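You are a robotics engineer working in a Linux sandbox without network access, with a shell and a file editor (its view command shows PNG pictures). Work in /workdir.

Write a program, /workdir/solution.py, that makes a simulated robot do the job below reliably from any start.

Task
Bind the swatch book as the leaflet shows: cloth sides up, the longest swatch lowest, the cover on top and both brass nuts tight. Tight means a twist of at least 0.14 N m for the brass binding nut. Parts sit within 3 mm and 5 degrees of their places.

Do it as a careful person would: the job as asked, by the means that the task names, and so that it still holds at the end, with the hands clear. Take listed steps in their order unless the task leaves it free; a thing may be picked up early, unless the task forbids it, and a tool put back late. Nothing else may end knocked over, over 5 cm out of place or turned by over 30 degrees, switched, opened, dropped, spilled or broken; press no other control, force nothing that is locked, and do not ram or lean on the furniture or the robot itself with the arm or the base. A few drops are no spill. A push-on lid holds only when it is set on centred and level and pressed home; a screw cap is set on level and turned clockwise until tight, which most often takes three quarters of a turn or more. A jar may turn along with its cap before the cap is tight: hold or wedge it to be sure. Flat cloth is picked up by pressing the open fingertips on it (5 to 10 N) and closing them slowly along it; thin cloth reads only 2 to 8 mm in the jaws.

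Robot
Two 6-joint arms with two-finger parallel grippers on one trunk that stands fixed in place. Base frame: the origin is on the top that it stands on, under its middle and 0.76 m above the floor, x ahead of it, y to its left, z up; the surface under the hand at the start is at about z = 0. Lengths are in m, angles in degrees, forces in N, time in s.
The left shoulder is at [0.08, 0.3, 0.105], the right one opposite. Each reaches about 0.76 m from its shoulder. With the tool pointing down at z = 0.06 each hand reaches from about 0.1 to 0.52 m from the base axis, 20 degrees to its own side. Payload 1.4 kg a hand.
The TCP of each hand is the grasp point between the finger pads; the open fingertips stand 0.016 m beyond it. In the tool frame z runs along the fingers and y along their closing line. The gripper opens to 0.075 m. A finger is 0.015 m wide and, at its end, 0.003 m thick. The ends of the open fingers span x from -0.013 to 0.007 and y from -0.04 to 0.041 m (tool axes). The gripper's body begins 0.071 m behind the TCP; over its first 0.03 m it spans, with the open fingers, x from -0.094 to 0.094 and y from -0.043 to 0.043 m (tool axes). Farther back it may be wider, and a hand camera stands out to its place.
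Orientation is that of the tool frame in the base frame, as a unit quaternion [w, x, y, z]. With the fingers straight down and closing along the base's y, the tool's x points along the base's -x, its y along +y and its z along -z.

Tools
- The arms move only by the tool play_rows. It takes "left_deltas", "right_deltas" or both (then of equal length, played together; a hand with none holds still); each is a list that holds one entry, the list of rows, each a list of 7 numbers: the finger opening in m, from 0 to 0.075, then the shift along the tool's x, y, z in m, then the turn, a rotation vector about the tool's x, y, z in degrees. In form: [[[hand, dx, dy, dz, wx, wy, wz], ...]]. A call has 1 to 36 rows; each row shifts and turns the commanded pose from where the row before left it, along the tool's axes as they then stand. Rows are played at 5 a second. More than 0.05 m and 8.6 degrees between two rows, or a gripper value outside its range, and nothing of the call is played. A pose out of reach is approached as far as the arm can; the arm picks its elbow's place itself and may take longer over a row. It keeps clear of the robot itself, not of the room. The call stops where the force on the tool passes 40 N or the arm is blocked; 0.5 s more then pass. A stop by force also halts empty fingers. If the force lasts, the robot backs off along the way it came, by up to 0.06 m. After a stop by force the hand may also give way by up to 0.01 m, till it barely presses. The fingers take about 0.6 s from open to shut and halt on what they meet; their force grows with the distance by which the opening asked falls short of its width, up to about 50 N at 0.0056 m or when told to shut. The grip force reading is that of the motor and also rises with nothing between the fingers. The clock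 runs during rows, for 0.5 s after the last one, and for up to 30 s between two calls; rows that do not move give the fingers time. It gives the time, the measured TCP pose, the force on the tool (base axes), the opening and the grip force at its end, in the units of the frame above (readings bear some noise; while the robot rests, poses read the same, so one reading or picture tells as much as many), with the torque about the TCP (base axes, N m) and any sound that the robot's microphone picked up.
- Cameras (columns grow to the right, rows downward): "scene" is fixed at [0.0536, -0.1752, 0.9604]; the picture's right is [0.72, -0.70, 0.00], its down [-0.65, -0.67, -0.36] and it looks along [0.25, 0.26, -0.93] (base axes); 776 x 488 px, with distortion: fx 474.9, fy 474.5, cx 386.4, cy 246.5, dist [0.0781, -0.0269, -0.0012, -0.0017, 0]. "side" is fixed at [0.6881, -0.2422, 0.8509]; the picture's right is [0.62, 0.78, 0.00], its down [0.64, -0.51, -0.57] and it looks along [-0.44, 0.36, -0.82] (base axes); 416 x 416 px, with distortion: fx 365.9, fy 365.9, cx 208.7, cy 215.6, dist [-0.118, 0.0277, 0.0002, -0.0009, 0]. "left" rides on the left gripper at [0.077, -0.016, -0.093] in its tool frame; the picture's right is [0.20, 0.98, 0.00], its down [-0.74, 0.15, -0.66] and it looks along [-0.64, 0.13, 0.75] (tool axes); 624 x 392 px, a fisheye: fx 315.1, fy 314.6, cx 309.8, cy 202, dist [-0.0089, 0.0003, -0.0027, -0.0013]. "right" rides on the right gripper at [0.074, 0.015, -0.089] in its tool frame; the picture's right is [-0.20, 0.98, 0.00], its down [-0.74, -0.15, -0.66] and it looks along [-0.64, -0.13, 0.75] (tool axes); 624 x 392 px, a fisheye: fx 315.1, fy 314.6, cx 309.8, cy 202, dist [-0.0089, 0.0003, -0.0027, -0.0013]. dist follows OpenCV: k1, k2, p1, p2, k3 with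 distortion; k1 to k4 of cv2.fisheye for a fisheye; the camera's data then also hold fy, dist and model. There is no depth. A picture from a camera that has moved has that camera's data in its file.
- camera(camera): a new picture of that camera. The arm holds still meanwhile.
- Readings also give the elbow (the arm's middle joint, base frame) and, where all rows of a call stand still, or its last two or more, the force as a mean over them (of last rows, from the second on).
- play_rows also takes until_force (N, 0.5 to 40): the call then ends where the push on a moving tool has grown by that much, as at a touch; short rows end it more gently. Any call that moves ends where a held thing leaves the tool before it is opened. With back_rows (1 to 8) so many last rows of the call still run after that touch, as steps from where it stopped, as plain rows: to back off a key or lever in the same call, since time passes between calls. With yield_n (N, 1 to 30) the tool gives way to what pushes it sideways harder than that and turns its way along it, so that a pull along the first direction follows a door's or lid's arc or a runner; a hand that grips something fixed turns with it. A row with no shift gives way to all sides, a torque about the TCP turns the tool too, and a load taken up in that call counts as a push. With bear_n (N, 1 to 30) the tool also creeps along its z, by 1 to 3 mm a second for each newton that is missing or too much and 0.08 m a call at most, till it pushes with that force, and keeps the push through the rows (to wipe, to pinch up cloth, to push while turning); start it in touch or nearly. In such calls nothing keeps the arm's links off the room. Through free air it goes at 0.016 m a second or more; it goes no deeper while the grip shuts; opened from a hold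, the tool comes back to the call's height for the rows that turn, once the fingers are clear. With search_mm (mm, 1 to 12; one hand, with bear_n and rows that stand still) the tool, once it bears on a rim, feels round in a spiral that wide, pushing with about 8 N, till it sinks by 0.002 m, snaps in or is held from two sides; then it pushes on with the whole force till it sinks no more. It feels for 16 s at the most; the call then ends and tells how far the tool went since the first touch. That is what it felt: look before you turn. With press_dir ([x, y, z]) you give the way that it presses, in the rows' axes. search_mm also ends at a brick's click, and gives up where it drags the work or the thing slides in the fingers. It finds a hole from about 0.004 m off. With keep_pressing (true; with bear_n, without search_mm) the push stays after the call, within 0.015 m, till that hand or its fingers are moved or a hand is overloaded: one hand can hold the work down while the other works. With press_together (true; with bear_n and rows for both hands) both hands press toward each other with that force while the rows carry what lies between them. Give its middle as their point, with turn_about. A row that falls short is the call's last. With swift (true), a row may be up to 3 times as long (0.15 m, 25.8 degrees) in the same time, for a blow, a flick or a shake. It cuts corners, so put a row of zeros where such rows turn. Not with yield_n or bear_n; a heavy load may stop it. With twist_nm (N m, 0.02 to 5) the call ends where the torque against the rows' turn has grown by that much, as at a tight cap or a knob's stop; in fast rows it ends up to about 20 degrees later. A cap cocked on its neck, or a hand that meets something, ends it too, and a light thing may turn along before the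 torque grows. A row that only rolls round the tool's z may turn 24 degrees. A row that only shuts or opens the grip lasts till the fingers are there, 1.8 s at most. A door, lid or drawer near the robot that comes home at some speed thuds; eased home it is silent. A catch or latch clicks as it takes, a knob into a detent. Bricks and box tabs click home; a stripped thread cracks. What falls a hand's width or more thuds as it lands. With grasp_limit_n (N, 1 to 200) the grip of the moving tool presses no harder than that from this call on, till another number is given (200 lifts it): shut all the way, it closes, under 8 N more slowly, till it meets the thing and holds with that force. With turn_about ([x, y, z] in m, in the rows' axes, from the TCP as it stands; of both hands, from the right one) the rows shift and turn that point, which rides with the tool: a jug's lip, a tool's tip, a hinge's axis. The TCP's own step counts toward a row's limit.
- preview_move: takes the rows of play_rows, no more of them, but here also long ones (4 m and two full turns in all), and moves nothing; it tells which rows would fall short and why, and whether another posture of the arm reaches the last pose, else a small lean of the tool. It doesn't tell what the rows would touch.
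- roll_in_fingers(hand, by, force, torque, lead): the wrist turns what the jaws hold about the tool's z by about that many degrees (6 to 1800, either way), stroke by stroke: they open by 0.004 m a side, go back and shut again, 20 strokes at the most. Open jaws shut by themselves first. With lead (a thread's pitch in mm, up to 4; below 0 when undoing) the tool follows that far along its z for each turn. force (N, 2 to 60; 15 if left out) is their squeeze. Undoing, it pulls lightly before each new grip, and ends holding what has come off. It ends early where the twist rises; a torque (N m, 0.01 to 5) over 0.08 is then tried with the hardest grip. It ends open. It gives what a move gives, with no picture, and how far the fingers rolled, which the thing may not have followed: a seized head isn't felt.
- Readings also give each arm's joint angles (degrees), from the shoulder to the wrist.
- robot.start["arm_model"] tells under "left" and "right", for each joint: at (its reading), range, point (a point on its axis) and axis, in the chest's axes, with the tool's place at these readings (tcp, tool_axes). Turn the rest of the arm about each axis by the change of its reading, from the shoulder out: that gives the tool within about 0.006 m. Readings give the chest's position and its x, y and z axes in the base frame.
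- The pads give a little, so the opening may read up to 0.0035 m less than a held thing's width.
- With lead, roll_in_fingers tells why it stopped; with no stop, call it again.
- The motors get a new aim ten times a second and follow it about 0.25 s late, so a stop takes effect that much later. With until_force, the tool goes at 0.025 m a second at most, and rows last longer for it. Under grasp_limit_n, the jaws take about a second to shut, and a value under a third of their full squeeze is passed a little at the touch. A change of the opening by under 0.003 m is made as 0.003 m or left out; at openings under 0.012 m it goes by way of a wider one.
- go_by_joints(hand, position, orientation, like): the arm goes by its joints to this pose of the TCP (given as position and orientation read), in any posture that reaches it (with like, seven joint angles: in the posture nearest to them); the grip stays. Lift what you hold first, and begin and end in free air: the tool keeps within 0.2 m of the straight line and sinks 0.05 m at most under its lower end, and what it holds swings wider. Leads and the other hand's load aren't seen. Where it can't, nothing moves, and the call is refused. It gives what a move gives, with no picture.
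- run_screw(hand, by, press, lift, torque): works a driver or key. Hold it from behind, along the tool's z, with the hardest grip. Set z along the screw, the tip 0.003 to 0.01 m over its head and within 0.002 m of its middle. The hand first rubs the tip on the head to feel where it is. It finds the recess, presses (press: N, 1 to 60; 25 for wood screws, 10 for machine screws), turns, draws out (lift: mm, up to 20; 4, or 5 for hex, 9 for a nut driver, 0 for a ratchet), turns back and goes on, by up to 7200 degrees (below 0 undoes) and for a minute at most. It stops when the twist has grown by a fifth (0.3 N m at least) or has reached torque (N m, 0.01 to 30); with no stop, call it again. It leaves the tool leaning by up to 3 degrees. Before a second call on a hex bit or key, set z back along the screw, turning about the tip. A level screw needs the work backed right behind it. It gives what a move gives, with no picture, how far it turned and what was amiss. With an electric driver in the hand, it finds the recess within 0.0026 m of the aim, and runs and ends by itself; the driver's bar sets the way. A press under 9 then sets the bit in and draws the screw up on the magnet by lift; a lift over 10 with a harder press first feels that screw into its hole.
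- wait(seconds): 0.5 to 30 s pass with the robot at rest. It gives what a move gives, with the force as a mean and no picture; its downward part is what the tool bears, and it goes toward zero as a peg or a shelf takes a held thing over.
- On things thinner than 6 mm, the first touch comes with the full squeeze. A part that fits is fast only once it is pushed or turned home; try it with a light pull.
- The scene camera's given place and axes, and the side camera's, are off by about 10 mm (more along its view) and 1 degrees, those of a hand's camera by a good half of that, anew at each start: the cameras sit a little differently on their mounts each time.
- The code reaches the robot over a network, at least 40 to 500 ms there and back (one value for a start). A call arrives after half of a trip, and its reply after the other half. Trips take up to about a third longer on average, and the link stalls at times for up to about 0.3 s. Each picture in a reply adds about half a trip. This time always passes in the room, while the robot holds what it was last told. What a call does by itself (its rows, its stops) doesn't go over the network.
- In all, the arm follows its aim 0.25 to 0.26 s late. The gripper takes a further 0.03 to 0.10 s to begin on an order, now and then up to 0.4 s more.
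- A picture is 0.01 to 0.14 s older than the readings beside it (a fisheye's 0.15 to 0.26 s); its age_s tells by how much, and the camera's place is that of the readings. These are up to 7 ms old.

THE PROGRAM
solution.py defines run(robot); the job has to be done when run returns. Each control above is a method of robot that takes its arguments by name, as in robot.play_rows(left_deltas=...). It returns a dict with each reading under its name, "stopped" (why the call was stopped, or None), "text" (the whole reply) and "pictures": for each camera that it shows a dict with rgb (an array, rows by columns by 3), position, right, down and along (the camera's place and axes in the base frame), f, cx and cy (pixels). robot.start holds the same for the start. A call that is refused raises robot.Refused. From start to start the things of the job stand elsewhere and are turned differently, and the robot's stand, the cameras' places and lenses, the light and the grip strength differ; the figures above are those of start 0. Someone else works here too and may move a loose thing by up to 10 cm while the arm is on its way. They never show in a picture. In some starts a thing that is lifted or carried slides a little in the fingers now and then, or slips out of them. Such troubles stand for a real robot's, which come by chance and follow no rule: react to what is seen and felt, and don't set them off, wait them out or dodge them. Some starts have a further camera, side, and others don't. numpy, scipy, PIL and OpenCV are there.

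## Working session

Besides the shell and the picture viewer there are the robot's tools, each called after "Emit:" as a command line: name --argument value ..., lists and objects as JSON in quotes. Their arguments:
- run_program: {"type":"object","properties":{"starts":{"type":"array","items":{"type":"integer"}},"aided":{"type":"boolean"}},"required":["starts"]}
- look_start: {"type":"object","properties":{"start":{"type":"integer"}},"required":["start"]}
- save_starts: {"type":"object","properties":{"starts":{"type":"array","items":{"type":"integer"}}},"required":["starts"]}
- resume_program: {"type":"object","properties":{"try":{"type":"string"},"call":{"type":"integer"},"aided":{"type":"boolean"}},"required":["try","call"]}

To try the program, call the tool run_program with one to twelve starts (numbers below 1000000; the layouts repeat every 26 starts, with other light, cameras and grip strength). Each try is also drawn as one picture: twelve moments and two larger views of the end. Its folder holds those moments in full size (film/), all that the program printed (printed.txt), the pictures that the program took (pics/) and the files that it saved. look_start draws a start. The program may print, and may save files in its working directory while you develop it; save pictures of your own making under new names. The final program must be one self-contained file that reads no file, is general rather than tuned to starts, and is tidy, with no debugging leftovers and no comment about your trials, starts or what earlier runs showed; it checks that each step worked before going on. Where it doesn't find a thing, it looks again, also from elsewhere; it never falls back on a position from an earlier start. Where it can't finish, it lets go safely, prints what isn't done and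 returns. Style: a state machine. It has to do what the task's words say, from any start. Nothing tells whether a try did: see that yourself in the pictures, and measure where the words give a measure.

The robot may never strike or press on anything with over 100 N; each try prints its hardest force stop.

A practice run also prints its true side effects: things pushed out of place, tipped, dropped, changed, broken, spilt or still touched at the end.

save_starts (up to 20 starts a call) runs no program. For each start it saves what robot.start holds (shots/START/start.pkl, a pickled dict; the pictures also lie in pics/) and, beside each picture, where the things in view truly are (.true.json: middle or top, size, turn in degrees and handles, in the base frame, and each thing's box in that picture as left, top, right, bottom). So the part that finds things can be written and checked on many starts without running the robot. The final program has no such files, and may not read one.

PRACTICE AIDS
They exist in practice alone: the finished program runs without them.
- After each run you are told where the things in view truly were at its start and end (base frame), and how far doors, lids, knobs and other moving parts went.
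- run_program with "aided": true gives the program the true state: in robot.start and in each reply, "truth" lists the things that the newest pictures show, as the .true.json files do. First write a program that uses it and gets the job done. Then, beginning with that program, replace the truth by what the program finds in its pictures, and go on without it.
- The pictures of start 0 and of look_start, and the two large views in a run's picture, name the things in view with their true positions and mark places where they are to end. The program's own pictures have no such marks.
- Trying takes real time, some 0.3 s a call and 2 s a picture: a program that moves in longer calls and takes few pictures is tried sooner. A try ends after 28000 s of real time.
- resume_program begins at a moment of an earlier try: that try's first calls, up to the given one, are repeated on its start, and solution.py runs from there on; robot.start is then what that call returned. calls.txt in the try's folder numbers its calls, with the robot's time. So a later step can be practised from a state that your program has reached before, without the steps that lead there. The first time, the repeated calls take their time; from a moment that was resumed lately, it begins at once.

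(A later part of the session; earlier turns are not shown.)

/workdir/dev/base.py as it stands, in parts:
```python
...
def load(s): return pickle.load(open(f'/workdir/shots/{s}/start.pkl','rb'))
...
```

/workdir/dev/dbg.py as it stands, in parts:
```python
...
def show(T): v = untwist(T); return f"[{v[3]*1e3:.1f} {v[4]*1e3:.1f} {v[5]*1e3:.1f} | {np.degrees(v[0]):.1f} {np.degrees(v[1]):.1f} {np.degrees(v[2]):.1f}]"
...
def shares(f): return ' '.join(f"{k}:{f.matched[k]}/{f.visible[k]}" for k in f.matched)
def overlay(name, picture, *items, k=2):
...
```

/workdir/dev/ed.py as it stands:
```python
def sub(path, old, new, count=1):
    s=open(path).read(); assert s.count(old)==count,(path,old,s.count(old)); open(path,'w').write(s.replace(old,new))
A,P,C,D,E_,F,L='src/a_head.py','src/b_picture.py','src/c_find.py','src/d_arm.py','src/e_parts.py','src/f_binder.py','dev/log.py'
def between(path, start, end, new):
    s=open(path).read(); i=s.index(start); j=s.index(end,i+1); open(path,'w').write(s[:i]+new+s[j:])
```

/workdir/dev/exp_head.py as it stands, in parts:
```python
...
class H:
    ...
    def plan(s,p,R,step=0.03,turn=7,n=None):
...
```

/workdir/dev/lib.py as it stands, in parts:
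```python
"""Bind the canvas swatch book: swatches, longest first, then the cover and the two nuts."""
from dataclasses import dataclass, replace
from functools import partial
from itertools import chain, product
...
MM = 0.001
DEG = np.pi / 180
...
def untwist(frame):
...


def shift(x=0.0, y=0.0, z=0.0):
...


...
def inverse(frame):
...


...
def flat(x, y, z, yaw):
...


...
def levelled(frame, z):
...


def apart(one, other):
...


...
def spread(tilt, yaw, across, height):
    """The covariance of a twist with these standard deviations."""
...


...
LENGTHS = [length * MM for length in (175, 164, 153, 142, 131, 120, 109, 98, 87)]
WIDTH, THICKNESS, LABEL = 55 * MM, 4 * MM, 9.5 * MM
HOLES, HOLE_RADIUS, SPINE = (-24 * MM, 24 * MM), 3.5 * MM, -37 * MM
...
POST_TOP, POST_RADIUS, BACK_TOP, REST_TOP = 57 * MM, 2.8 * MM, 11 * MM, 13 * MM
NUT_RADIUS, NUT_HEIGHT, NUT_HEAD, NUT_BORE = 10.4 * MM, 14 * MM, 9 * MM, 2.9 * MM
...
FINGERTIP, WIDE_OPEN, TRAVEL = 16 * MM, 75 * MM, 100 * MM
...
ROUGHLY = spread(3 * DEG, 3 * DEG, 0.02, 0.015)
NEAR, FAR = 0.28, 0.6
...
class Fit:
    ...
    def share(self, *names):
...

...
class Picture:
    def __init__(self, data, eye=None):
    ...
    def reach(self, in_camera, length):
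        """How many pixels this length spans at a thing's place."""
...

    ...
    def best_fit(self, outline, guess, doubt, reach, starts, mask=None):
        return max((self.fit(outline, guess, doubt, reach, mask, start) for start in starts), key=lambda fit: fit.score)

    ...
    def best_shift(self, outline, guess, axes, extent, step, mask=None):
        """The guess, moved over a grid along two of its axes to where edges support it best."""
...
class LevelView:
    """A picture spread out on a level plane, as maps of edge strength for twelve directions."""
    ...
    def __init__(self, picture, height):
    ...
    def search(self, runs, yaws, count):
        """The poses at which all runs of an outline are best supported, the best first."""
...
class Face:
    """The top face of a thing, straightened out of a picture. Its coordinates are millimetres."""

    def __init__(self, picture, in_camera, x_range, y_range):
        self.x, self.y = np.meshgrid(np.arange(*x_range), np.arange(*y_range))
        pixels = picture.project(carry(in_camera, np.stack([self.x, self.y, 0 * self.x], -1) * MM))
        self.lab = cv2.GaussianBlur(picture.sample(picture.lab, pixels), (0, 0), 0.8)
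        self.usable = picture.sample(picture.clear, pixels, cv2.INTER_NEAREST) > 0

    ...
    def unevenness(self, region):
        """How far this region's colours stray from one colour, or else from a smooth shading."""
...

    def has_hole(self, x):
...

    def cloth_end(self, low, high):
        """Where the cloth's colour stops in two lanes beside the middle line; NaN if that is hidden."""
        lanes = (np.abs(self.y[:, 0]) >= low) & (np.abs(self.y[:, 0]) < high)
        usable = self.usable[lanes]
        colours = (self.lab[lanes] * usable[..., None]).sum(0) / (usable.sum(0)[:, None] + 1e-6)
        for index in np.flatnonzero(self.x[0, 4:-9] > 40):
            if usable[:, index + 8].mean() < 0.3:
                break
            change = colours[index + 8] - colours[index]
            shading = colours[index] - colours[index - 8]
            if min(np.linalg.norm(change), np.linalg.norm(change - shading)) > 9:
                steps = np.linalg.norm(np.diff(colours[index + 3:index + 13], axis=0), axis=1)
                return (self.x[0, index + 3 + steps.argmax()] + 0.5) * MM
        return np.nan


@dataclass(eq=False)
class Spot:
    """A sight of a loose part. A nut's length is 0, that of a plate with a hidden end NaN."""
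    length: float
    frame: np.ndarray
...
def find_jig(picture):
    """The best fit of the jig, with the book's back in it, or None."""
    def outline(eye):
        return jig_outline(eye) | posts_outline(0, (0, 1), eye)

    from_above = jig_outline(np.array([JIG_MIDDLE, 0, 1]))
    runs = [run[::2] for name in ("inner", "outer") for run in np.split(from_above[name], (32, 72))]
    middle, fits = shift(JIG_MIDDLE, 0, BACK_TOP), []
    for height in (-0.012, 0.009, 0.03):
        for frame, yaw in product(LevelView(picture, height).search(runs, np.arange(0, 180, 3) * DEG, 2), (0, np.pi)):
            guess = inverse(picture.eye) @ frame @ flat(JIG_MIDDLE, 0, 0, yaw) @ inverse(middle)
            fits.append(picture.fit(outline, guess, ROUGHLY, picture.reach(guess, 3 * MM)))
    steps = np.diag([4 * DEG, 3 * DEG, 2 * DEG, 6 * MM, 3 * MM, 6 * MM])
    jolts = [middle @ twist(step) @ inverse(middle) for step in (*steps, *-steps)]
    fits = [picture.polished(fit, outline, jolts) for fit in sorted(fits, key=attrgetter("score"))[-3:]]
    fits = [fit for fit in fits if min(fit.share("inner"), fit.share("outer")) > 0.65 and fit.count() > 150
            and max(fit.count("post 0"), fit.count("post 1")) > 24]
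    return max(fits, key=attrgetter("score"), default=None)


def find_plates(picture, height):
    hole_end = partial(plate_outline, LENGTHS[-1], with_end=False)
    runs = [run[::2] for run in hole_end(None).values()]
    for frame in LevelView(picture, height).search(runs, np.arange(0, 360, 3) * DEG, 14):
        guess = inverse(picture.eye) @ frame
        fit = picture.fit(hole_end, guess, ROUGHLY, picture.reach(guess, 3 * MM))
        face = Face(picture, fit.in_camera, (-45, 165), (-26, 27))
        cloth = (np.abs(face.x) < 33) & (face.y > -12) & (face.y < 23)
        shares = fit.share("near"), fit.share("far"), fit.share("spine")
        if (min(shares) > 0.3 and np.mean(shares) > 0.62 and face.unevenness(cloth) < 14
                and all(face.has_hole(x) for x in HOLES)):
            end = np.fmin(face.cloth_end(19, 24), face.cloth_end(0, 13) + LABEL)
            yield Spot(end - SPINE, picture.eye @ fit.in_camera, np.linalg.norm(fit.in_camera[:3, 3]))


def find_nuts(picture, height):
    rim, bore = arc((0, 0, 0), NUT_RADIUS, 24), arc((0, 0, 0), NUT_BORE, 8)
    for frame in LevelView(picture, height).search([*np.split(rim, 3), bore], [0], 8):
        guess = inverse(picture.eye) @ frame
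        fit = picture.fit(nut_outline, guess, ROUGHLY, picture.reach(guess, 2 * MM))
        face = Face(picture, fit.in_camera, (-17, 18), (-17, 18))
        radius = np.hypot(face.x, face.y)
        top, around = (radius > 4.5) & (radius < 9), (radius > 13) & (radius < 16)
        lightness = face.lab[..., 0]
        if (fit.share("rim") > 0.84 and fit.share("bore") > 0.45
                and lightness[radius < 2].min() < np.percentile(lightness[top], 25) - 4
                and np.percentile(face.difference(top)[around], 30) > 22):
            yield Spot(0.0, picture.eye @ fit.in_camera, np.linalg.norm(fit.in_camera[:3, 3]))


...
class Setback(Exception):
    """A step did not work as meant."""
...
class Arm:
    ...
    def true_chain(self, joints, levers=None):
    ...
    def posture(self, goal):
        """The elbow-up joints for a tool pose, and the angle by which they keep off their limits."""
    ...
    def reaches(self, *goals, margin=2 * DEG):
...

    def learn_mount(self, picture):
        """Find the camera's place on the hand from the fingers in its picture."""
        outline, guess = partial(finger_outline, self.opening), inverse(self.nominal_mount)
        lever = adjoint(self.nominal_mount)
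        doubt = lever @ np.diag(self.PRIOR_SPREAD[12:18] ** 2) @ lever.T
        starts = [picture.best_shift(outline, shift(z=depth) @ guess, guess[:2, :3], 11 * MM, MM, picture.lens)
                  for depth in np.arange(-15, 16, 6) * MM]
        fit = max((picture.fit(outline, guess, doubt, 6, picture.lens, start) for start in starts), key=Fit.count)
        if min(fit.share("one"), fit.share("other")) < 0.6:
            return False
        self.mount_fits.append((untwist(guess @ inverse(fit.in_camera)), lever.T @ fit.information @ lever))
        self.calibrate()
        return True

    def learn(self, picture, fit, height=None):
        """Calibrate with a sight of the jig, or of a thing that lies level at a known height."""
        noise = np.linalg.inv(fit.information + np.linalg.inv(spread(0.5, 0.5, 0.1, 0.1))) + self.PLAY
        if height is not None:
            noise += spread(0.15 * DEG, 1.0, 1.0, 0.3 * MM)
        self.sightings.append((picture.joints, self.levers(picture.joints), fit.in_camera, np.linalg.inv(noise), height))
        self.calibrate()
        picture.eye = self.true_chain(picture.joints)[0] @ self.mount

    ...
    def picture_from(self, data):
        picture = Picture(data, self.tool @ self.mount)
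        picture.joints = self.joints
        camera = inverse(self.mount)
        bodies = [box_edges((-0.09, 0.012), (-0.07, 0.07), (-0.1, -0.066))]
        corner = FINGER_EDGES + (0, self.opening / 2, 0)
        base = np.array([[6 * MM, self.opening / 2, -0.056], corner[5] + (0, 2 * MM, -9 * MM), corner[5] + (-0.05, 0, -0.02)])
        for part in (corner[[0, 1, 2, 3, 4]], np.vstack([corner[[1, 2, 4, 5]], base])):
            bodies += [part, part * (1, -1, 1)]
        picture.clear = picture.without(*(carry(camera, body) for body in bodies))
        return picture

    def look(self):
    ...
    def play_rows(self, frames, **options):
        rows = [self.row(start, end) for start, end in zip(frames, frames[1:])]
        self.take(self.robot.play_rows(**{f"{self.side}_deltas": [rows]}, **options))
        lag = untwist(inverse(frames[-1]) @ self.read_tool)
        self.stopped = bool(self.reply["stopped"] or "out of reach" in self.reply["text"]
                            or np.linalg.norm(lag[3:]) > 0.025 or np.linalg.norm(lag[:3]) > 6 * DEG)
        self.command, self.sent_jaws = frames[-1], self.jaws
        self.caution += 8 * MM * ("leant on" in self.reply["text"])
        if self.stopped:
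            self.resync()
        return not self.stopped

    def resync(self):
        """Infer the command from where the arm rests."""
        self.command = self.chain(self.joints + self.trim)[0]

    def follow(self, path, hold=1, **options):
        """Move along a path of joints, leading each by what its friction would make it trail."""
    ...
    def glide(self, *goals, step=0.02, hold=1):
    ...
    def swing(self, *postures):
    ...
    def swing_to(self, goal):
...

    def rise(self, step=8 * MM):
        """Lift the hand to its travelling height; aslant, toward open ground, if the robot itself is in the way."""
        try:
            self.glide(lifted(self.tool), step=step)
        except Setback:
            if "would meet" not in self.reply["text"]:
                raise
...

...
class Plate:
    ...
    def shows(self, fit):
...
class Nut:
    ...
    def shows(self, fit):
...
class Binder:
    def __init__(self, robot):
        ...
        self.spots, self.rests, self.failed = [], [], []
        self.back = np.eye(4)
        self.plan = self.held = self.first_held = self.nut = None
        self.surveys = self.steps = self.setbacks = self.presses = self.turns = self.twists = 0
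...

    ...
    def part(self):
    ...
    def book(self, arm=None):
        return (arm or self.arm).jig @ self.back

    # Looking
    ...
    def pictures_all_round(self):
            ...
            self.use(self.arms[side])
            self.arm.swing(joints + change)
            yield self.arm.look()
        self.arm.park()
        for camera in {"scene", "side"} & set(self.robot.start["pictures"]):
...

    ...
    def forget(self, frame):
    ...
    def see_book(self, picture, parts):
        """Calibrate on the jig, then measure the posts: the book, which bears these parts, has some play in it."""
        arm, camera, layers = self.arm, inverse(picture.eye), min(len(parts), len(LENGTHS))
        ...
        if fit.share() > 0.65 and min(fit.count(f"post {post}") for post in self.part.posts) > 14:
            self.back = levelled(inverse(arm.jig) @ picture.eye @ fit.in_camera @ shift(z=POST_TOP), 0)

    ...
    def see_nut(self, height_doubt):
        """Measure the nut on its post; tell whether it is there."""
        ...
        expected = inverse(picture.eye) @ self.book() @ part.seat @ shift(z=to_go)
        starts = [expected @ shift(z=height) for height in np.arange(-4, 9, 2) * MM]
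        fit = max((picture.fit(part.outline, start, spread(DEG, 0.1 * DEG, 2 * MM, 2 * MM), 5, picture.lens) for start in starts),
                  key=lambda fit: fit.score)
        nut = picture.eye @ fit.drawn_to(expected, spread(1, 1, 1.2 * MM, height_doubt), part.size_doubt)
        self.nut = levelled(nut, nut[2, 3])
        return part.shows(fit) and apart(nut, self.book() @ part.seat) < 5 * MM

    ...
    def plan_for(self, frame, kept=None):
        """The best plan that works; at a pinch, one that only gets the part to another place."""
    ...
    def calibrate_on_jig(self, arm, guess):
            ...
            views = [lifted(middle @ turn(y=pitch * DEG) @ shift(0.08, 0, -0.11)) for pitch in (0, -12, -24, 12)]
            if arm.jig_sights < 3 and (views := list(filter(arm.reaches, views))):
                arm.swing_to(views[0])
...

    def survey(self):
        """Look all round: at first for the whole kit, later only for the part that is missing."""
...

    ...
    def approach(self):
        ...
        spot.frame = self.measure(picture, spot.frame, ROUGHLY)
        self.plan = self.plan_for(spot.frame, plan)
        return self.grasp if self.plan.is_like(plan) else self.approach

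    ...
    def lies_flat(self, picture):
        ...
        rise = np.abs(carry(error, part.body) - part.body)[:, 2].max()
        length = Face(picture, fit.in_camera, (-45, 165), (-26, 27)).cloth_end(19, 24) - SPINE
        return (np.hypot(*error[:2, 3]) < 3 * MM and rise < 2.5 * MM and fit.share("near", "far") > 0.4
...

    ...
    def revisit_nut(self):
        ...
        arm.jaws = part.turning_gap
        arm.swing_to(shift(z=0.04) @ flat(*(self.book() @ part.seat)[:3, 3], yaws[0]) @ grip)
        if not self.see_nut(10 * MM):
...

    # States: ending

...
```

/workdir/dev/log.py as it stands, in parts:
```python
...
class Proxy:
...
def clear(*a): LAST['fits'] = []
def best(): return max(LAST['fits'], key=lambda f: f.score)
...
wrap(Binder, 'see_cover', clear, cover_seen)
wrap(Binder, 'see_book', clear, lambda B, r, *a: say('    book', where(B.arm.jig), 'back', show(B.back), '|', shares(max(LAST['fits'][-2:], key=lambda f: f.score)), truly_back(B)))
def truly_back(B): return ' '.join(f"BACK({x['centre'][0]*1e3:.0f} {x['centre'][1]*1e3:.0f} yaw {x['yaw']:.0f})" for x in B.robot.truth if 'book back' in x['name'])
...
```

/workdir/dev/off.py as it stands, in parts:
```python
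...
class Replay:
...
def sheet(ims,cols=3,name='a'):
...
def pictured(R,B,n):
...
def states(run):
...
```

```bash
cd /workdir && python3 - <<'E'
exec(open('/workdir/dev/ed.py').read())
sub(A,"from dataclasses import dataclass, replace\n","from contextlib import suppress\nfrom dataclasses import dataclass, replace\n")
between(D,"        lag = untwist(inverse(frames[-1]) @ self.read_tool)","    def resync(self):",'''        self.command, self.sent_jaws = frames[-1], self.jaws
        self.stopped = bool(self.reply["stopped"] or "out of reach" in self.reply["text"])
        self.caution += 8 * MM * ("leant on" in self.reply["text"])
        lag = untwist(inverse(self.command) @ self.read_tool)
        lags = np.linalg.norm(lag[3:]) > 0.025 or np.linalg.norm(lag[:3]) > 6 * DEG
        at_ease = self.tool[2, 3] > TRAVEL - 0.02 and self.joints[2] > 60 * DEG
        if self.stopped or (lags and at_ease):
            self.resync()
        return not (self.stopped or lags)

''')
sub(D,'''    def learn_mount(self, picture):''','''    def eye_at(self, joints):
        return self.true_chain(joints)[0] @ self.mount

    def learn_mount(self, picture):''')
sub(D,"picture.eye = self.true_chain(picture.joints)[0] @ self.mount","picture.eye = self.eye_at(picture.joints)")
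sub(D,"picture = Picture(data, self.tool @ self.mount)","picture = Picture(data, self.eye_at(self.joints))")
sub(D,'''    def rise(self, step=8 * MM):''','''    def look_from(self, posture):
        """A picture from this posture, or from as near to it as the arm gets."""
        with suppress(Setback):
            self.swing(posture)
        return self.look()

    def rise(self, step=8 * MM):''')
sub(F,'''        self.back = np.eye(4)
        self.plan = self.held''','''        self.posts_sight = self.plan = self.held''')
sub(F,'''        return (arm or self.arm).jig @ self.back
''','''        """Where the book is, as this arm knows it: it has some play in the jig, so its posts tell best."""
        jig = (arm or self.arm).jig
        if self.posts_sight is None:
            return jig
        seer, joints, tips = self.posts_sight
        return jig @ levelled(inverse(seer.jig) @ seer.eye_at(joints) @ tips, 0)
''')
sub(F,"            self.back = levelled(inverse(arm.jig) @ picture.eye @ fit.in_camera @ shift(z=POST_TOP), 0)","            self.posts_sight = arm, picture.joints, fit.in_camera @ shift(z=POST_TOP)")
sub(F,'"""Calibrate on the jig, then measure the posts: the book, which bears these parts, has some play in it."""','"""Calibrate on the jig, then measure the posts of the book, which bears these parts."""')
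sub(F,'''            self.arm.swing(joints + change)
            yield self.arm.look()
''','''            yield self.arm.look_from(joints + change)
''')
between(F,"            if arm.jig_sights < 3 and (views :=","    def survey(self):",'''            postures = [arm.posture(view) for view in views if arm.jig_sights < 3 and arm.reaches(view)]
            if postures:
                picture = arm.look_from(max(postures, key=lambda posture: min(posture[1], 8 * DEG))[0])
                if fit := find_jig(picture):
                    arm.learn(picture, fit)

''')
between(F,"        starts = [expected @ shift(z=height) for height in np.arange(-4, 9, 2) * MM]","        nut = picture.eye @ fit.drawn_to",'''        starts = [expected @ shift(z=height) for height in np.arange(-4, 9, 2) * MM]
        starts += [picture.best_shift(part.outline, start, np.eye(3)[:2], 6 * MM, MM, picture.lens) for start in starts[::2]]
        doubt = spread(DEG, 0.1 * DEG, 2 * MM, 2 * MM)
        fit = max((picture.fit(part.outline, start, doubt, 5, picture.lens) for start in starts), key=attrgetter("score"))
''')
sub(F,"return part.shows(fit) and apart(nut, self.book() @ part.seat) < 5 * MM","return part.shows(fit) and apart(nut, self.book() @ part.seat) < 8 * MM")
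sub(F,'''        self.plan = self.plan_for(spot.frame, plan)
        return self.grasp''','''        if isinstance(part, Nut) and apart(spot.frame, self.book() @ part.seat) < NUT_RADIUS:
            self.forget(spot.frame)
            self.at_book = True
            raise Setback("it is on its post already")
        self.plan = self.plan_for(spot.frame, plan)
        return self.grasp''')
between(F,"        arm.swing_to(shift(z=0.04) @ flat(*(self.book() @ part.seat)[:3, 3], yaws[0]) @ grip)","    # States: ending",'''        for yaw in yaws[0], yaws[len(yaws) // 2]:
            arm.swing_to(shift(z=0.04) @ flat(*(self.book() @ part.seat)[:3, 3], yaw) @ grip)
            if self.see_nut(10 * MM):
                tool = flat(*self.nut[:3, 3], yaw) @ grip
                arm.glide(shift(z=0.015) @ tool, tool, step=5 * MM)
                return self.wind_back
        self.at_book = False
        return self.recover

''')
sub(P,"key=lambda fit: fit.score)",'key=attrgetter("score"))')
sub(L,"'back', show(B.back), '|'","'back', show(inverse(B.arm.jig) @ B.book()), '|'")
E
grep -n "B.back\|\.back\b" dev/*.py src/*.py | grep -v "^dev/lib.py" | cut -c1-160; ./build.sh; sed -n '/def calibrate_on_jig/,/def survey/p' src/f_binder.py
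```

```text
dev/log.py:58:def cover_seen(B, r, *a): say('    cover', r, show(B.back), shares(best())); clear()
1674 solution.py
    def calibrate_on_jig(self, arm, guess):
        """Look at the jig from three sides."""
        self.use(arm)
        if not arm.jig_sights:
            arm.first_jig = guess
        for yaw in (0, 35, -35, 180, 145, 215):
            middle = arm.jig @ flat(JIG_MIDDLE, 0, 0, yaw * DEG) @ DOWNWARD
            views = [lifted(middle @ turn(y=pitch * DEG) @ shift(0.08, 0, -0.11)) for pitch in (0, -12, -24, 12)]
            postures = [arm.posture(view) for view in views if arm.jig_sights < 3 and arm.reaches(view)]
            if postures:
                picture = arm.look_from(max(postures, key=lambda posture: min(posture[1], 8 * DEG))[0])
                if fit := find_jig(picture):
                    arm.learn(picture, fit)

    def survey(self):
```

```bash
cd /workdir && cat dev/off.py; grep -n "SETBACK" runs/020_*/log.txt | cut -c1-200
```

```text
"""offline access to a run: exec the library + dev logging, load checkpoints, replay replies"""
import os, sys, glob, json, pickle
os.environ['REPLAY']='1'
exec(compile(''.join(open(f).read() for f in sorted(glob.glob('/workdir/src/*.py'))+['/workdir/dev/dbg.py','/workdir/dev/log.py']),'lib_all','exec'))
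def folder(run): return glob.glob(f'/workdir/runs/{run}*')[0] if not os.path.isdir(f'/workdir/runs/{run}') else f'/workdir/runs/{run}'
def cp(run, n):
    have=sorted(int(os.path.basename(f)[:-4]) for f in glob.glob(folder(run)+'/cp/*.pkl')); n=max(k for k in have if k<=n)
    name,B=pickle.load(open(folder(run)+f'/cp/{n}.pkl','rb')); return name,B,n
def pic(run, file, B, opening=.075):
    d=json.load(open(folder(run)+f'/pics/{file}.json')); d['rgb']=cv2.imread(folder(run)+f'/pics/{file}.png')[...,::-1].copy()
    side=file.split('_')[1]
    if side not in B.arms: return Picture(d)
    a=B.arms[side]; read=camera_pose(d)@inverse(a.nominal_mount); a.joints=a.solve(read,a.posture(read)[0],a.chain)[0]; a.opening=opening; B.arm=a
    return a.picture_from(d)
class Replay:
    class Refused(Exception): pass
    def __init__(s, run, n=0):
        s.dir=folder(run); f=open(s.dir+'/replies.pkl','rb'); s.R=[]
        try:
            while True: s.R.append(pickle.load(f))
        except EOFError: pass
        s.start=s.R.pop(0)[3]; files=[f for f in sorted(glob.glob(s.dir+'/pics/*.png')) if not os.path.basename(f).startswith('000')]
        cams=[r for r in s.R if r[1]=='camera']; s.files={r[0]:f for r,f in zip(cams,files)}; s.seek(n)
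    def seek(s,n): s.i=sum(r[0]<=n for r in s.R)
    def __getattr__(s, name):
        def call(**k):
            if s.i>=len(s.R): raise SystemExit('replay ended')
            n,what,args,r=s.R[s.i]
            if name=='camera':
                while what!='camera':
                    for a in s.B.arms.values(): a.take(r)
                    s.i+=1; n,what,args,r=s.R[s.i]
                s.i+=1; c=args['camera']
                if c!=k['camera']: raise SystemExit(f'replay diverged at {n}')
                return {**r,'pictures':{c:{**r['pictures'][c],'rgb':cv2.imread(s.files[n])[...,::-1].copy()}}}
            if what=='camera': return [x for x in s.R[:s.i] if x[1]!='camera'][-1][3]
            s.i+=1; return r
        return call
def resume(run, n=None):
    if n is None: R=Replay(run); B=Binder(Proxy(R)); R.B=B; return B.prepare,B
    name,B,n=cp(run,n); R=Replay(run,n); R.B=B; B.robot=Proxy(R,n)
    for a in B.arms.values(): a.robot=B.robot
    return getattr(B,name),B
def steps(state, count):
    for _ in range(count):
        state=state()
        if not state: break
    return state
def at(run, n):
    """Binder and picture of camera call n"""
    R=Replay(run); n=min(x[0] for x in R.R if x[0]>=n and x[1]=='camera'); name,B,k=cp(run,n-1); B.robot=Proxy(R,n)
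    for a in B.arms.values():
        a.robot=B.robot; last=[x for x in R.R if x[0]<n and x[1]!='camera']
        if last: a.take(last[-1][3])
    _,_,args,r=[x for x in R.R if x[0]==n][0]; c=args['camera']; d={**r['pictures'][c],'rgb':cv2.imread(R.files[n])[...,::-1].copy()}; B.robot.truth=r.get('truth',[])
    if c not in B.arms: return B,Picture(d)
    B.arm=B.arms[c]; return B,B.arm.picture_from(d)
def view(p,*items,name='a',k=2):
    overlay('/tmp/ov',p,*items,k=k); cv2.imwrite(f'/workdir/v/{name}.png',cv2.imread('/tmp/ov.jpg'))
def bank(*patterns, states=None):
    for f in sorted(f for p in patterns for f in glob.glob(f'/workdir/dev/bank/{p}.pkl')):
        for e in pickle.load(open(f,'rb')):
            if states is None or e['state'] in states: yield e
def opened(e):
    a=pickle.loads(e['arm']); return a,a.picture_from({**e['data'],'rgb':cv2.imread(e['file'])[...,::-1].copy()})
_cp0=cp
def cp(run,n):
    name,B,n=_cp0(run,n)
    for a in B.arms.values():
        if not hasattr(a,'datum'):
            a.caution=0.0; a.adopt(Arm.PRIOR)
            if a.sightings or a.mount_fits: a.calibrate(); a.calibrate()
    return name,B,n
def crop(p,X,*items,k=5,r=70):
    overlay('/tmp/ov',p,*items,k=k); im=cv2.imread('/tmp/ov.jpg'); u=(p.project(X)*k).astype(int); r*=k
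    im=cv2.copyMakeBorder(im,r,r,r,r,cv2.BORDER_CONSTANT); return im[max(0,u[1]):u[1]+2*r,max(0,u[0]):u[0]+2*r]
def sheet(ims,cols=3,name='a'):
    h,w=ims[0].shape[:2]; ims=[cv2.resize(i,(w,h)) for i in ims]
    while len(ims)%cols: ims.append(ims[0]*0)
    cv2.imwrite(f'/workdir/v/{name}.png',np.vstack([np.hstack(ims[i:i+cols]) for i in range(0,len(ims),cols)]))
_cp1=cp
def cp(run,n):
    name,B,n=_cp1(run,n)
    for p in B.todo+B.done:
        if p.name=='the cover': p.outline=cover_outline
    return name,B,n
def pictured(R,B,n):
    last=[x for x in R.R if x[0]<n and x[1] not in('camera','preview_move')][-1][3]
    for a in B.arms.values(): a.take(last)
    _,_,args,r=[x for x in R.R if x[0]==n][0]; c=args['camera']; B.robot.truth=r.get('truth',[]); B.arm=B.arms[c]
    return B.arm.picture_from({**r['pictures'][c],'rgb':cv2.imread(R.files[n])[...,::-1].copy()})
def states(run):
    import re
    return [(int(m[1]),m[2],int(m[3])) for m in re.finditer(r'(?m)^ *[\d.]+ #(\d+) (\w+) \[(\d+)\]',open(folder(run)+'/log.txt').read())]
runs/020_start80/log.txt:137:  SETBACK it is not in the fingers as it should be
runs/020_start80/log.txt:320:  SETBACK it has slid too far in the fingers
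runs/020_start82/log.txt:51:  SETBACK the left arm was stopped: stopped in row 5 (left hand): the held thing left the tool; the commanded pose is now the measured one
runs/020_start82/log.txt:58:  SETBACK it is not where it was seen
runs/020_start84/log.txt:34:  SETBACK it is not where it was seen
runs/020_start84/log.txt:292:  SETBACK it is not on its post
runs/020_start84/log.txt:298:  SETBACK it is not on its post
runs/020_start84/log.txt:304:  SETBACK it is not on its post
runs/020_start84/log.txt:310:  SETBACK it is not on its post
runs/020_start84/log.txt:349:  SETBACK it is not on its post
runs/020_start84/log.txt:355:  SETBACK it is not on its post
runs/020_start89/log.txt:34:  SETBACK it is not where it was seen
runs/020_start95/log.txt:189:  SETBACK it is not where it was seen
runs/020_start96/log.txt:3:  SETBACK the right arm was stopped: it fell short
runs/020_start96/log.txt:10:  SETBACK the right arm was stopped: it fell short
runs/020_start96/log.txt:17:  SETBACK the right arm was stopped: it fell short
runs/020_start96/log.txt:24:  SETBACK the right arm was stopped: it fell short
runs/020_start96/log.txt:31:  SETBACK the right arm was stopped: it fell short
runs/020_start96/log.txt:38:  SETBACK the right arm was stopped: it fell short
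```

```bash
cd /workdir && cat >> dev/off.py <<'E'
_cp2=cp
def cp(run,n):
    name,B,n=_cp2(run,n)
    if not hasattr(B,'posts_sight'):
        a=B.arm; B.posts_sight=None if a.first_jig is None else (a,a.joints,inverse(a.eye_at(a.joints))@a.jig@B.back)
    return name,B,n
E
sed -i '/cover_seen/d' dev/log.py
sed -n '128,146p;308,332p' runs/020_start80/log.txt | cut -c1-260; echo; sed -n '44,64p' runs/020_start82/log.txt | cut -c1-260
```

```text
 294.6 #166 approach [5] left
    seen 120@(393,-83,16,-88)
    measure (394.3 -105.7 14.6 yaw -88.0 tilt 0.0 0.0) spine:16/18 near:34/34 far:34/34 hole 0:11/20 hole 1:15/20 end:14/14 TRUE(399 -104 15 yaw -87 tilt 0)
    plan left (393.5 -82.7 16.6 yaw -88.0 tilt 0.0 0.0) S 21  over 0
 298.6 #169 grasp [5] left
    measure (395.3 -105.7 14.8 yaw -87.9 tilt 0.0 0.0) spine:18/18 near:33/34 far:34/34 hole 0:17/20 hole 1:16/20 end:14/14 TRUE(399 -104 15 yaw -87 tilt 0)
 307.6 #174 line_up [5] left
    held  [0.0 0.1 1.9 | -0.3 -0.2 -0.0] at [290.9 114.7 56.8 | -0.6 0.1 2.7] spine:18/18 near:17/20 far:25/25 hole 0:18/20 hole 1:13/20 end:14/14 op 54.7 TRUE(391 -97 84 yaw -87 tilt 1)
    held NOT SEEN [0.0 0.1 1.9 | -0.3 -0.2 -0.0] at [-1.0 50.3 39.5 | -0.3 0.1 0.0] spine:18/18 near:15/19 far:7/25 hole 0:18/20 hole 1:16/20 end:13/14 op 54.7 TRUE(329 191 73 yaw -90 tilt 0)
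  SETBACK it is not in the fingers as it should be
 313.7 #178 recover [5] left
 315.5 #179 set_down [5] left
    held  [-0.0 0.1 1.9 | -0.3 -0.1 -0.1] at [-2.1 50.1 59.0 | -0.5 0.2 -0.0] spine:18/18 near:20/20 far:24/25 hole 0:17/20 hole 1:14/20 end:12/14 op 54.7 TRUE(329 192 92 yaw -90 tilt 1)
    held  [0.1 0.1 1.9 | -0.5 -0.3 -0.1] at [91.4 -129.5 45.1 | -0.2 -0.2 -0.1] spine:18/18 near:19/19 far:25/25 hole 0:17/20 hole 1:13/20 end:9/14 op 54.7 TRUE(151 100 76 yaw -90 tilt 1)
    seen 
 326.8 #189 choose [5] left
    plan left (150.2 123.0 4.0 yaw -90.5 tilt 0.0 0.0) S 0  over 0
 326.8 #190 approach [5] left
    seen 119@(151,121,5,-91)
    nut True (-0.0 -0.3 0.0 yaw 0.0 tilt 0.0 0.0) in hand [0.73 0.28 6.93] rim:42/48 bore:7/20 wall:18/22 TRUE(441 -12 7 yaw 2 tilt 0) TRUE(279 236 54 yaw -22 tilt 0)
    DONE the first nut
 624.5 #369 choose [10] left
    plan left (435.0 -11.7 14.0 yaw 75.0 tilt 0.0 0.0) S 0  over 1
 624.5 #370 approach [10] left
    seen 0@(438,-15,13,0)
    measure (437.6 -15.7 7.0 yaw 0.0 tilt 0.0 0.0) rim:48/48 bore:17/20 wall:20/22 TRUE(441 -12 7 yaw 2 tilt 0) TRUE(279 236 54 yaw -22 tilt 0)
    plan left (437.6 -15.7 14.0 yaw 75.0 tilt 0.0 0.0) S -20  over 0
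 628.9 #373 grasp [10] left
    measure (439.2 -12.6 6.9 yaw 75.0 tilt 0.0 0.0) rim:47/48 bore:2/20 wall:19/22 TRUE(441 -12 7 yaw 2 tilt 0) TRUE(279 236 54 yaw -22 tilt 0)
 637.0 #378 line_up [10] left
    held  [0.4 0.5 -4.7 | 0.1 -19.0 -0.0] at [197.4 161.7 21.5 | 27.5 -3.5 164.0] rim:40/48 bore:2/20 wall:18/22 op 19.2 TRUE(440 -11 80 yaw 2 tilt 0) TRUE(279 236 54 yaw -22 tilt 0)
  SETBACK it has slid too far in the fingers
 637.0 #379 recover [10] left
 638.6 #380 set_down [10] left
    held  [0.6 0.8 -6.4 | 0.5 -22.2 0.0] at [197.5 162.0 27.9 | 32.2 -3.6 163.4] rim:39/48 bore:5/20 wall:20/22 op 19.2 TRUE(440 -12 89 yaw 2 tilt 0) TRUE(279 236 54 yaw -22 tilt 0)
    held  [-1.1 -0.1 0.0 | -0.0 -0.9 -0.1] at [-30.8 95.5 31.4 | -0.5 0.9 0.7] rim:37/48 bore:3/20 wall:16/22 op 19.2 TRUE(376 220 86 yaw -163 tilt 2) TRUE(279 236 54 yaw -22 tilt 0)
    seen 0@(374,221,12,0)
 654.6 #390 choose [10] left
    plan left (374.3 221.3 12.3 yaw 90.0 tilt 0.0 0.0) S 0  over 0
 654.6 #391 approach [10] left
    seen 0@(376,221,14,0)
    measure (375.8 221.3 7.0 yaw 0.0 tilt 0.0 0.0) rim:47/48 bore:16/20 wall:22/22 TRUE(376 221 7 yaw -164 tilt 0) TRUE(279 236 54 yaw -22 tilt 0)
    plan left (375.8 221.3 14.0 yaw 90.0 tilt 0.0 0.0) S 0  over 0
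 663.2 #394 grasp [10] left

 148.2 #138 approach [1] left
    seen 164@(167,144,6,-89)
    measure (168.2 98.9 2.5 yaw -89.1 tilt 0.0 0.0) spine:18/18 near:47/47 far:47/47 hole 0:20/20 hole 1:19/20 end:14/14 TRUE(167 99 2 yaw -90 tilt 0)
    plan left (167.5 143.9 4.5 yaw -89.1 tilt 0.0 0.0) S 0  over 0
 151.2 #141 grasp [1] left
    measure (167.4 96.1 2.3 yaw -89.3 tilt 0.0 0.0) spine:0/0 near:42/42 far:46/46 hole 0:12/13 hole 1:15/20 end:14/14 TRUE(167 99 2 yaw -90 tilt 0)
    ! 146 play_rows {} stopped in row 5 (left hand): the held thing left the tool; the commanded pose is now the measured one
  SETBACK the left arm was stopped: stopped in row 5 (left hand): the held thing left the tool; the commanded pose is now the measured one
 159.8 #146 recover [1] left
    seen 
 162.3 #149 choose [1] left
    plan left (415.1 392.5 17.0 yaw -83.3 tilt 0.0 0.0) S 0  over 0
 162.3 #150 approach [1] left
    seen 154@(415,391,16,-83) 97@(334,352,16,-83) 136@(175,147,5,-90)
  SETBACK it is not where it was seen
 167.0 #152 recover [1] left
    seen 
 169.5 #155 choose [1] left
 169.5 #155 survey [1] left
    seen 109@(244,-118,20,-111) 118@(398,-168,24,-110) 141@(171,-74,21,-111) 88@(438,87,15,-114) 0@(471,-7,12,-0)
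    seen 
```

```bash
cd /workdir && for s in 84 89; do grep -n "seen" runs/020_start$s/log.txt | head -8 | cut -c1-330;  sed -n '30,44p' runs/020_start$s/log.txt | cut -c1-260; echo; done; sed -n '184,200p' runs/020_start95/log.txt | cut -c1-260
```

```text
4:    seen 142@(230,-106,11,-108) 106@(304,-144,13,-109) 116@(455,-181,22,-108) 173@(391,-136,16,-108)
5:    seen 84@(415,60,20,-84)
6:    seen 0@(129,85,7,-0) 0@(374,197,4,-0)
7:    seen 130@(250,343,12,-67) 159@(166,327,23,-66) 98@(335,361,7,-67) 154@(401,421,7,-66)
11:    seen 142@(220,-123,15,-108) 109@(295,-165,15,-108) 88@(408,25,16,-84) 175@(386,-159,14,-108)
33:    seen 94@(343,365,17,-70) 130@(259,347,19,-68) 158@(173,332,23,-68) 150@(408,422,20,-69)
34:  SETBACK it is not where it was seen
36:    seen 128@(257,349,22,-69) 149@(407,422,21,-69)
 162.0 #66 choose [1] right
    plan left (166.4 327.0 17.0 yaw -66.5 tilt 0.0 0.0) S 0  over 0
 162.0 #67 approach [1] right
    seen 94@(343,365,17,-70) 130@(259,347,19,-68) 158@(173,332,23,-68) 150@(408,422,20,-69)
  SETBACK it is not where it was seen
 174.4 #70 recover [1] left
    seen 128@(257,349,22,-69) 149@(407,422,21,-69)
 177.2 #73 choose [1] left
 177.2 #73 survey [1] left
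    seen 141@(236,-103,18,-108) 106@(309,-142,21,-109) 117@(467,-186,24,-109)
 182.3 #75 choose [1] left
    plan left (173.5 331.7 17.0 yaw -67.9 tilt 0.0 0.0) S 0  over 0
 182.3 #76 approach [1] left
    seen 96@(344,365,16,-70) 159@(173,332,22,-68) 130@(259,347,18,-68) 149@(407,422,20,-69)
    measure (190.1 290.2 17.8 yaw -67.8 tilt 2.5 -2.5) spine:16/18 near:26/26 far:44/47 hole 0:8/20 hole 1:6/20 end:14/14 TRUE(193 281 15 yaw -68 tilt 0)

4:    seen 142@(213,-91,21,-86) 109@(298,-100,21,-86) 117@(459,-79,25,-86) 179@(385,-68,13,-86) 0@(320,-15,15,0)
5:    seen 
6:    seen 86@(387,123,23,-101) 0@(373,198,14,0)
7:    seen 99@(373,369,15,-85) 165@(201,387,19,-85) 132@(287,377,15,-85) 153@(454,404,19,-83)
11:    seen 141@(216,-92,18,-86) 173@(383,-63,16,-86)
33:    seen 97@(366,372,22,-84) 130@(283,379,19,-85) 170@(197,389,19,-85) 150@(447,407,22,-85)
34:  SETBACK it is not where it was seen
36:    seen 
 120.4 #48 choose [1] right
    plan left (200.7 386.5 17.0 yaw -85.0 tilt 0.0 0.0) S 0  over 0
 120.4 #49 approach [1] right
    seen 97@(366,372,22,-84) 130@(283,379,19,-85) 170@(197,389,19,-85) 150@(447,407,22,-85)
  SETBACK it is not where it was seen
 134.4 #52 recover [1] left
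    seen 
 137.3 #55 choose [1] left
 137.3 #55 survey [1] left
    seen 142@(214,-92,19,-86) 108@(300,-102,19,-86) 117@(462,-81,23,-86) 0@(320,-14,18,-0)
    seen 86@(383,117,19,-102)
    seen 0@(372,198,16,0)
    seen 133@(287,378,14,-85) 166@(201,387,18,-85) 98@(373,370,18,-85) 154@(456,405,16,-84)
 154.8 #63 choose [1] left
    plan left (200.8 387.5 17.0 yaw -85.0 tilt 0.0 0.0) S 0  over 0

    DONE the swatch of 98 mm
 379.1 #216 choose [8] left
    plan left (418.7 162.9 17.0 yaw -78.6 tilt 0.0 0.0) S 0  over 0
 379.1 #217 approach [8] left
    seen 
  SETBACK it is not where it was seen
 382.6 #219 recover [8] left
    seen 
 385.7 #222 choose [8] left
 385.7 #222 survey [8] left
    seen 
    seen 0@(202,29,16,-0) 0@(387,80,9,0)
    seen 85@(414,166,18,-81)
 398.1 #228 choose [8] left
    plan left (413.7 166.2 17.0 yaw -81.0 tilt 0.0 0.0) S 0  over 0
 398.1 #229 approach [8] left
    seen 86@(417,160,15,-81)
```

```bash
cd /workdir && cat > dev/t43.py <<'E'
"""bank of approach/survey pictures with truth"""
exec(open('/workdir/dev/off.py').read())
out=[]
for d in sorted(glob.glob('runs/019_*')+glob.glob('runs/020_*')):
    run=os.path.basename(d); R=Replay(run); S=states(run)
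    for (n0,name,k),(n1,_,_) in zip(S,S[1:]):
        if name not in ('approach','survey'): continue
        try: _,B,_=cp(run,n0)
        except Exception as e: continue
        B.robot=Proxy(R,n0)
        for x in R.R:
            if n0<x[0]<=n1 and x[1]=='camera' and x[2]['camera'] in B.arms:
                p=pictured(R,B,x[0])
                out.append(dict(run=run,n=x[0],state=name,k=k,file=R.files[x[0]],data={**p.data,'rgb':None},eye=p.eye,clear=np.packbits(p.clear),truth=B.robot.truth,plan=None if B.plan is None else B.plan.frame))
pickle.dump(out,open('/tmp/platebank.pkl','wb')); print(len(out), sum(e['state']=='approach' for e in out)); print(out[0]['truth'][0])
E
time python3 dev/t43.py | tail -3 | cut -c1-400
```

```text
541 293
{'name': 'blue canvas swatch', 'centre': [0.317, -0.173, 0.015], 'size': [0.175, 0.055, 0.004], 'yaw': -112.0, 'tilt': 0, 'foot_top_z': [0.013, 0.017]}
real	0m22.065s
user	0m20.552s
sys	0m1.617s
```

```bash
cd /workdir && cat > dev/t44.py <<'E'
exec(open('/workdir/dev/off.py').read())
from multiprocessing import Pool
cv2.setNumThreads(1)
bank=pickle.load(open('/tmp/platebank.pkl','rb'))
def opened(e):
    p=Picture({**e['data'],'rgb':cv2.imread(e['file'])[...,::-1].copy()},e['eye']); p.clear=np.unpackbits(e['clear']).reshape(p.clear.shape); return p
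def truths(e):
    for x in e['truth']:
        if x['name'].endswith('canvas swatch') or x['name']=='swatch book cover':
            L=x['size'][0]; yield L, flat(*x['centre'],np.radians(x['yaw']))@shift(-(SPINE+L/2),0,2*MM)
def one(e):
    p=opened(e); T=list(truths(e)); res=[]
    target=LENGTHS[e['k']] if e['state']=='approach' and e['k']<9 else None
    h=max(.012,e['plan'][2,3]-.004) if e['state']=='approach' else .012
    for s in find_plates(p,h):
        L,F=min(T,key=lambda t:apart(t[1],s.frame),default=(0,np.eye(4)))
        res.append((L if apart(F,s.frame)<.035 else 0,s.length,s.distance,F[2,3]))
    return e['run'],e['n'],e['state'],target,res
if __name__=='__main__':
    sel=[e for e in bank if e['k']<9]
    with Pool(2) as P: res=P.map(one,sel,4)
    pickle.dump(res,open('/tmp/plateres.pkl','wb'))
    for name,f in (('near',lambda d:d<NEAR),('far',lambda d:d>=NEAR)):
        E=np.array([(l-L)*1e3 for r in res for L,l,d,z in r[4] if L and f(d) and z<.019 and np.isfinite(l)]); print(name,len(E),'median',np.median(E).round(1),'abs pct',np.percentile(abs(E),[50,90,95,99,100]).round(1),'>5.5:',(abs(E)>5.5).sum())
    E=[]
    for run,n,st,t,r in res:
        if t:
            m=[(l-L)*1e3 for L,l,d,z in r if abs(L-t)<.002]
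            if not m or not abs(m[0])<3.5: print(run,n,round(t*1e3),np.round(m,1))
            E+=m[:1]
    print('target',len(E),np.nanpercentile(np.abs(E),[50,90,95,99,100]).round(1))
E
time python3 dev/t44.py | tail -40 | cut -c1-200
```

```text
near 406 median -0.5 abs pct [ 1.   2.5  4.   6.  92.5] >5.5: 6
far 643 median -1.0 abs pct [ 1.5  4.5  6.  23.4 92.5] >5.5: 42
019_start57 41 175 []
019_start58 160 153 [5.]
019_start61 106 153 [5.]
019_start64 86 164 [-3.5]
019_start67 87 153 [5.]
019_start70 92 153 [4.]
019_start72 90 153 [5.]
019_start72 103 153 []
019_start72 116 153 [4.]
019_start73 257 87 []
019_start76 182 153 [5.]
020_start100 69 164 [-4.5]
020_start101 29 175 [4.]
020_start101 153 120 [-4.]
020_start82 152 164 [-28.]
020_start84 70 164 [-5.5]
020_start84 78 164 [-5.]
020_start89 52 164 [6.]
020_start89 135 131 [-3.5]
020_start95 76 153 [4.]
020_start95 219 87 []
020_start97 75 153 [-3.5]
020_start97 160 120 [-4.]
target 230 [ 1.   3.   4.   5.4 28. ]
real	2m0.925s
user	3m53.081s
sys	0m5.592s
```

```bash
cd /workdir && cat > dev/t45.py <<'E'
exec(open('/workdir/dev/t44.py').read().split("if __name__")[0])
ims=[]
for run,n in (('019_start57',41),('019_start72',103),('019_start73',257),('020_start95',219),('019_start58',160),('020_start89',52)):
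    e=[e for e in bank if (e['run'],e['n'])==(run,n)][0]; p=opened(e); L=LENGTHS[e['k']]
    F=[F for l,F in truths(e) if abs(l-L)<.002]
    hole_end = partial(plate_outline, LENGTHS[-1], with_end=False)
    runs = [run[::2] for run in hole_end(None).values()]; items=[]
    for frame in LevelView(p, max(.012,e['plan'][2,3]-.004)).search(runs, np.arange(0, 360, 3) * DEG, 14):
        if F and apart(frame,F[0])<.03:
            guess = inverse(p.eye) @ frame
            fit = p.fit(hole_end, guess, ROUGHLY, p.reach(guess, 3 * MM)); face = Face(p, fit.in_camera, (-45, 165), (-26, 27))
            cloth = (np.abs(face.x) < 33) & (face.y > -12) & (face.y < 23)
            print(run,n,shares(fit),face.unevenness(cloth).round(1),[face.has_hole(x) for x in HOLES],show(inverse(F[0])@p.eye@fit.in_camera),(face.cloth_end(19,24)-SPINE)*1e3,(face.cloth_end(0,13)+LABEL-SPINE)*1e3); items.append((partial(plate_outline,L),fit.in_camera))
    overlay('/tmp/ov',p,*items[:1],k=1); ims.append(cv2.imread('/tmp/ov.jpg'))
sheet(ims,2)
E
python3 dev/t45.py | cut -c1-250
```

```text
019_start73 257 spine:17/18 near:24/25 far:24/25 hole 0:14/20 hole 1:20/20 2.6 [np.False_, np.True_] [0.5 1.3 -2.2 | 0.3 0.2 1.4] 86.5 96.0
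020_start95 219 spine:18/18 near:25/25 far:24/25 hole 0:8/20 hole 1:19/20 1.8 [np.True_, np.False_] [-0.1 0.7 -2.6 | -0.5 -0.2 -0.2] 86.5 96.0
019_start58 160 spine:17/18 near:24/25 far:25/25 hole 0:7/20 hole 1:7/20 2.4 [np.True_, np.True_] [-2.6 2.0 -2.1 | 1.0 1.8 0.2] 158.5 158.0
020_start89 52 spine:16/18 near:25/25 far:24/25 hole 0:9/20 hole 1:9/20 2.8 [np.True_, np.True_] [-4.3 -0.9 1.5 | 0.1 2.4 1.1] 171.5 170.0
```

View /workdir/v/a.png

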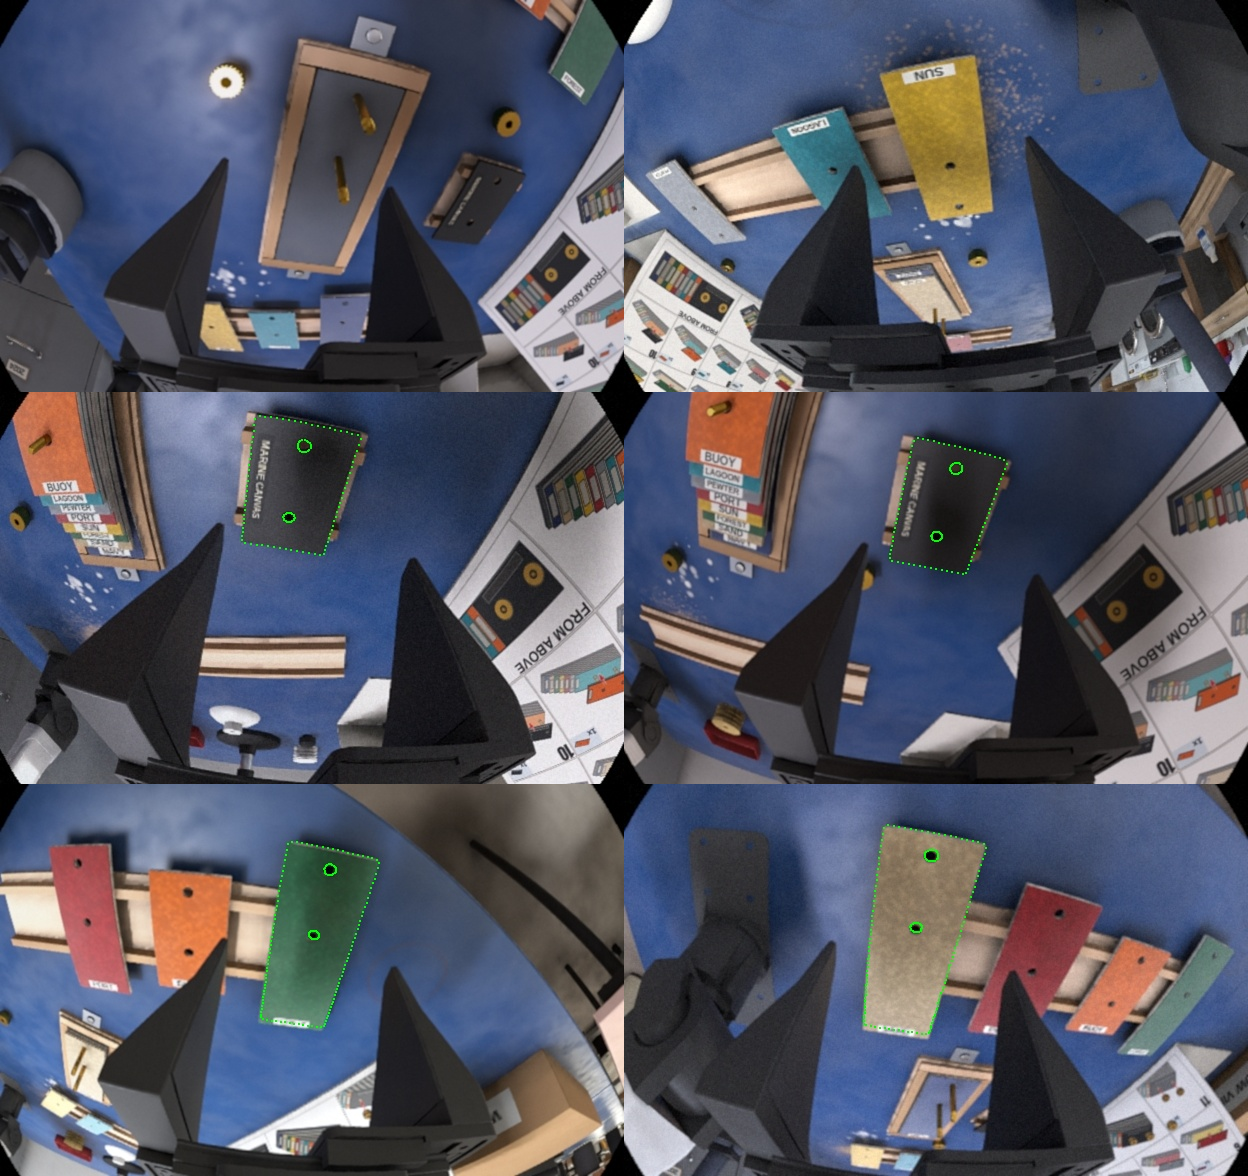

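```bash
cd /workdir && cp -r src /tmp/src_022 && python3 - <<'E'
exec(open('/workdir/dev/ed.py').read())
between(C,"        face = Face(picture, fit.in_camera, (-45, 165), (-26, 27))","def find_nuts",'''        face = Face(picture, fit.in_camera)
        cloth = (np.abs(face.x) < 33) & (face.y > -12) & (face.y < 23)
        shares = fit.share("near"), fit.share("far"), fit.share("spine")
        if min(shares) > 0.3 and np.mean(shares) > 0.62 and face.unevenness(cloth) < 14:
            length = face.length()
            holes_needed = 1 if abs(length - LENGTHS[-1]) < 3 * MM else 2
            if sum(face.has_hole(x) for x in HOLES) >= holes_needed:
                if length > LENGTHS[-1]:
                    sides = partial(plate_outline, length, with_end=False)
                    fit = picture.fit(sides, fit.in_camera, ROUGHLY, 3)
                    length = Face(picture, fit.in_camera).length()
                yield Spot(length, picture.eye @ fit.in_camera, np.linalg.norm(fit.in_camera[:3, 3]))


''')
sub(C,"def __init__(self, picture, in_camera, x_range, y_range):","def __init__(self, picture, in_camera, x_range=(-45, 165), y_range=(-26, 27)):")
sub(C,'''        return np.nan

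''','''        return np.nan

    def length(self):
        """A plate's length, from where its cloth ends or its label begins."""
        return np.fmin(self.cloth_end(19, 24), self.cloth_end(0, 13) + LABEL) - SPINE

''')
sub(F,"Face(picture, fit.in_camera, (-45, 165), (-26, 27)).cloth_end","Face(picture, fit.in_camera).cloth_end")
E
time python3 dev/t44.py | tail -40 | cut -c1-200
```

```text
near 409 median -0.5 abs pct [ 1.   2.   3.   5.5 92.5] >5.5: 4
far 645 median -1.0 abs pct [ 1.5  5.   6.5 31.6 92.5] >5.5: 53
019_start57 41 175 []
019_start72 103 153 []
019_start76 28 175 [-5.]
020_start100 191 120 [-3.5]
020_start101 153 120 [-3.5]
020_start82 152 164 [-28.]
020_start84 70 164 [-4.]
020_start84 78 164 [-4.]
020_start97 160 120 [-3.5]
target 232 [ 1.   2.   2.7  4.  28. ]
real	2m14.781s
user	4m19.653s
sys	0m6.339s
```

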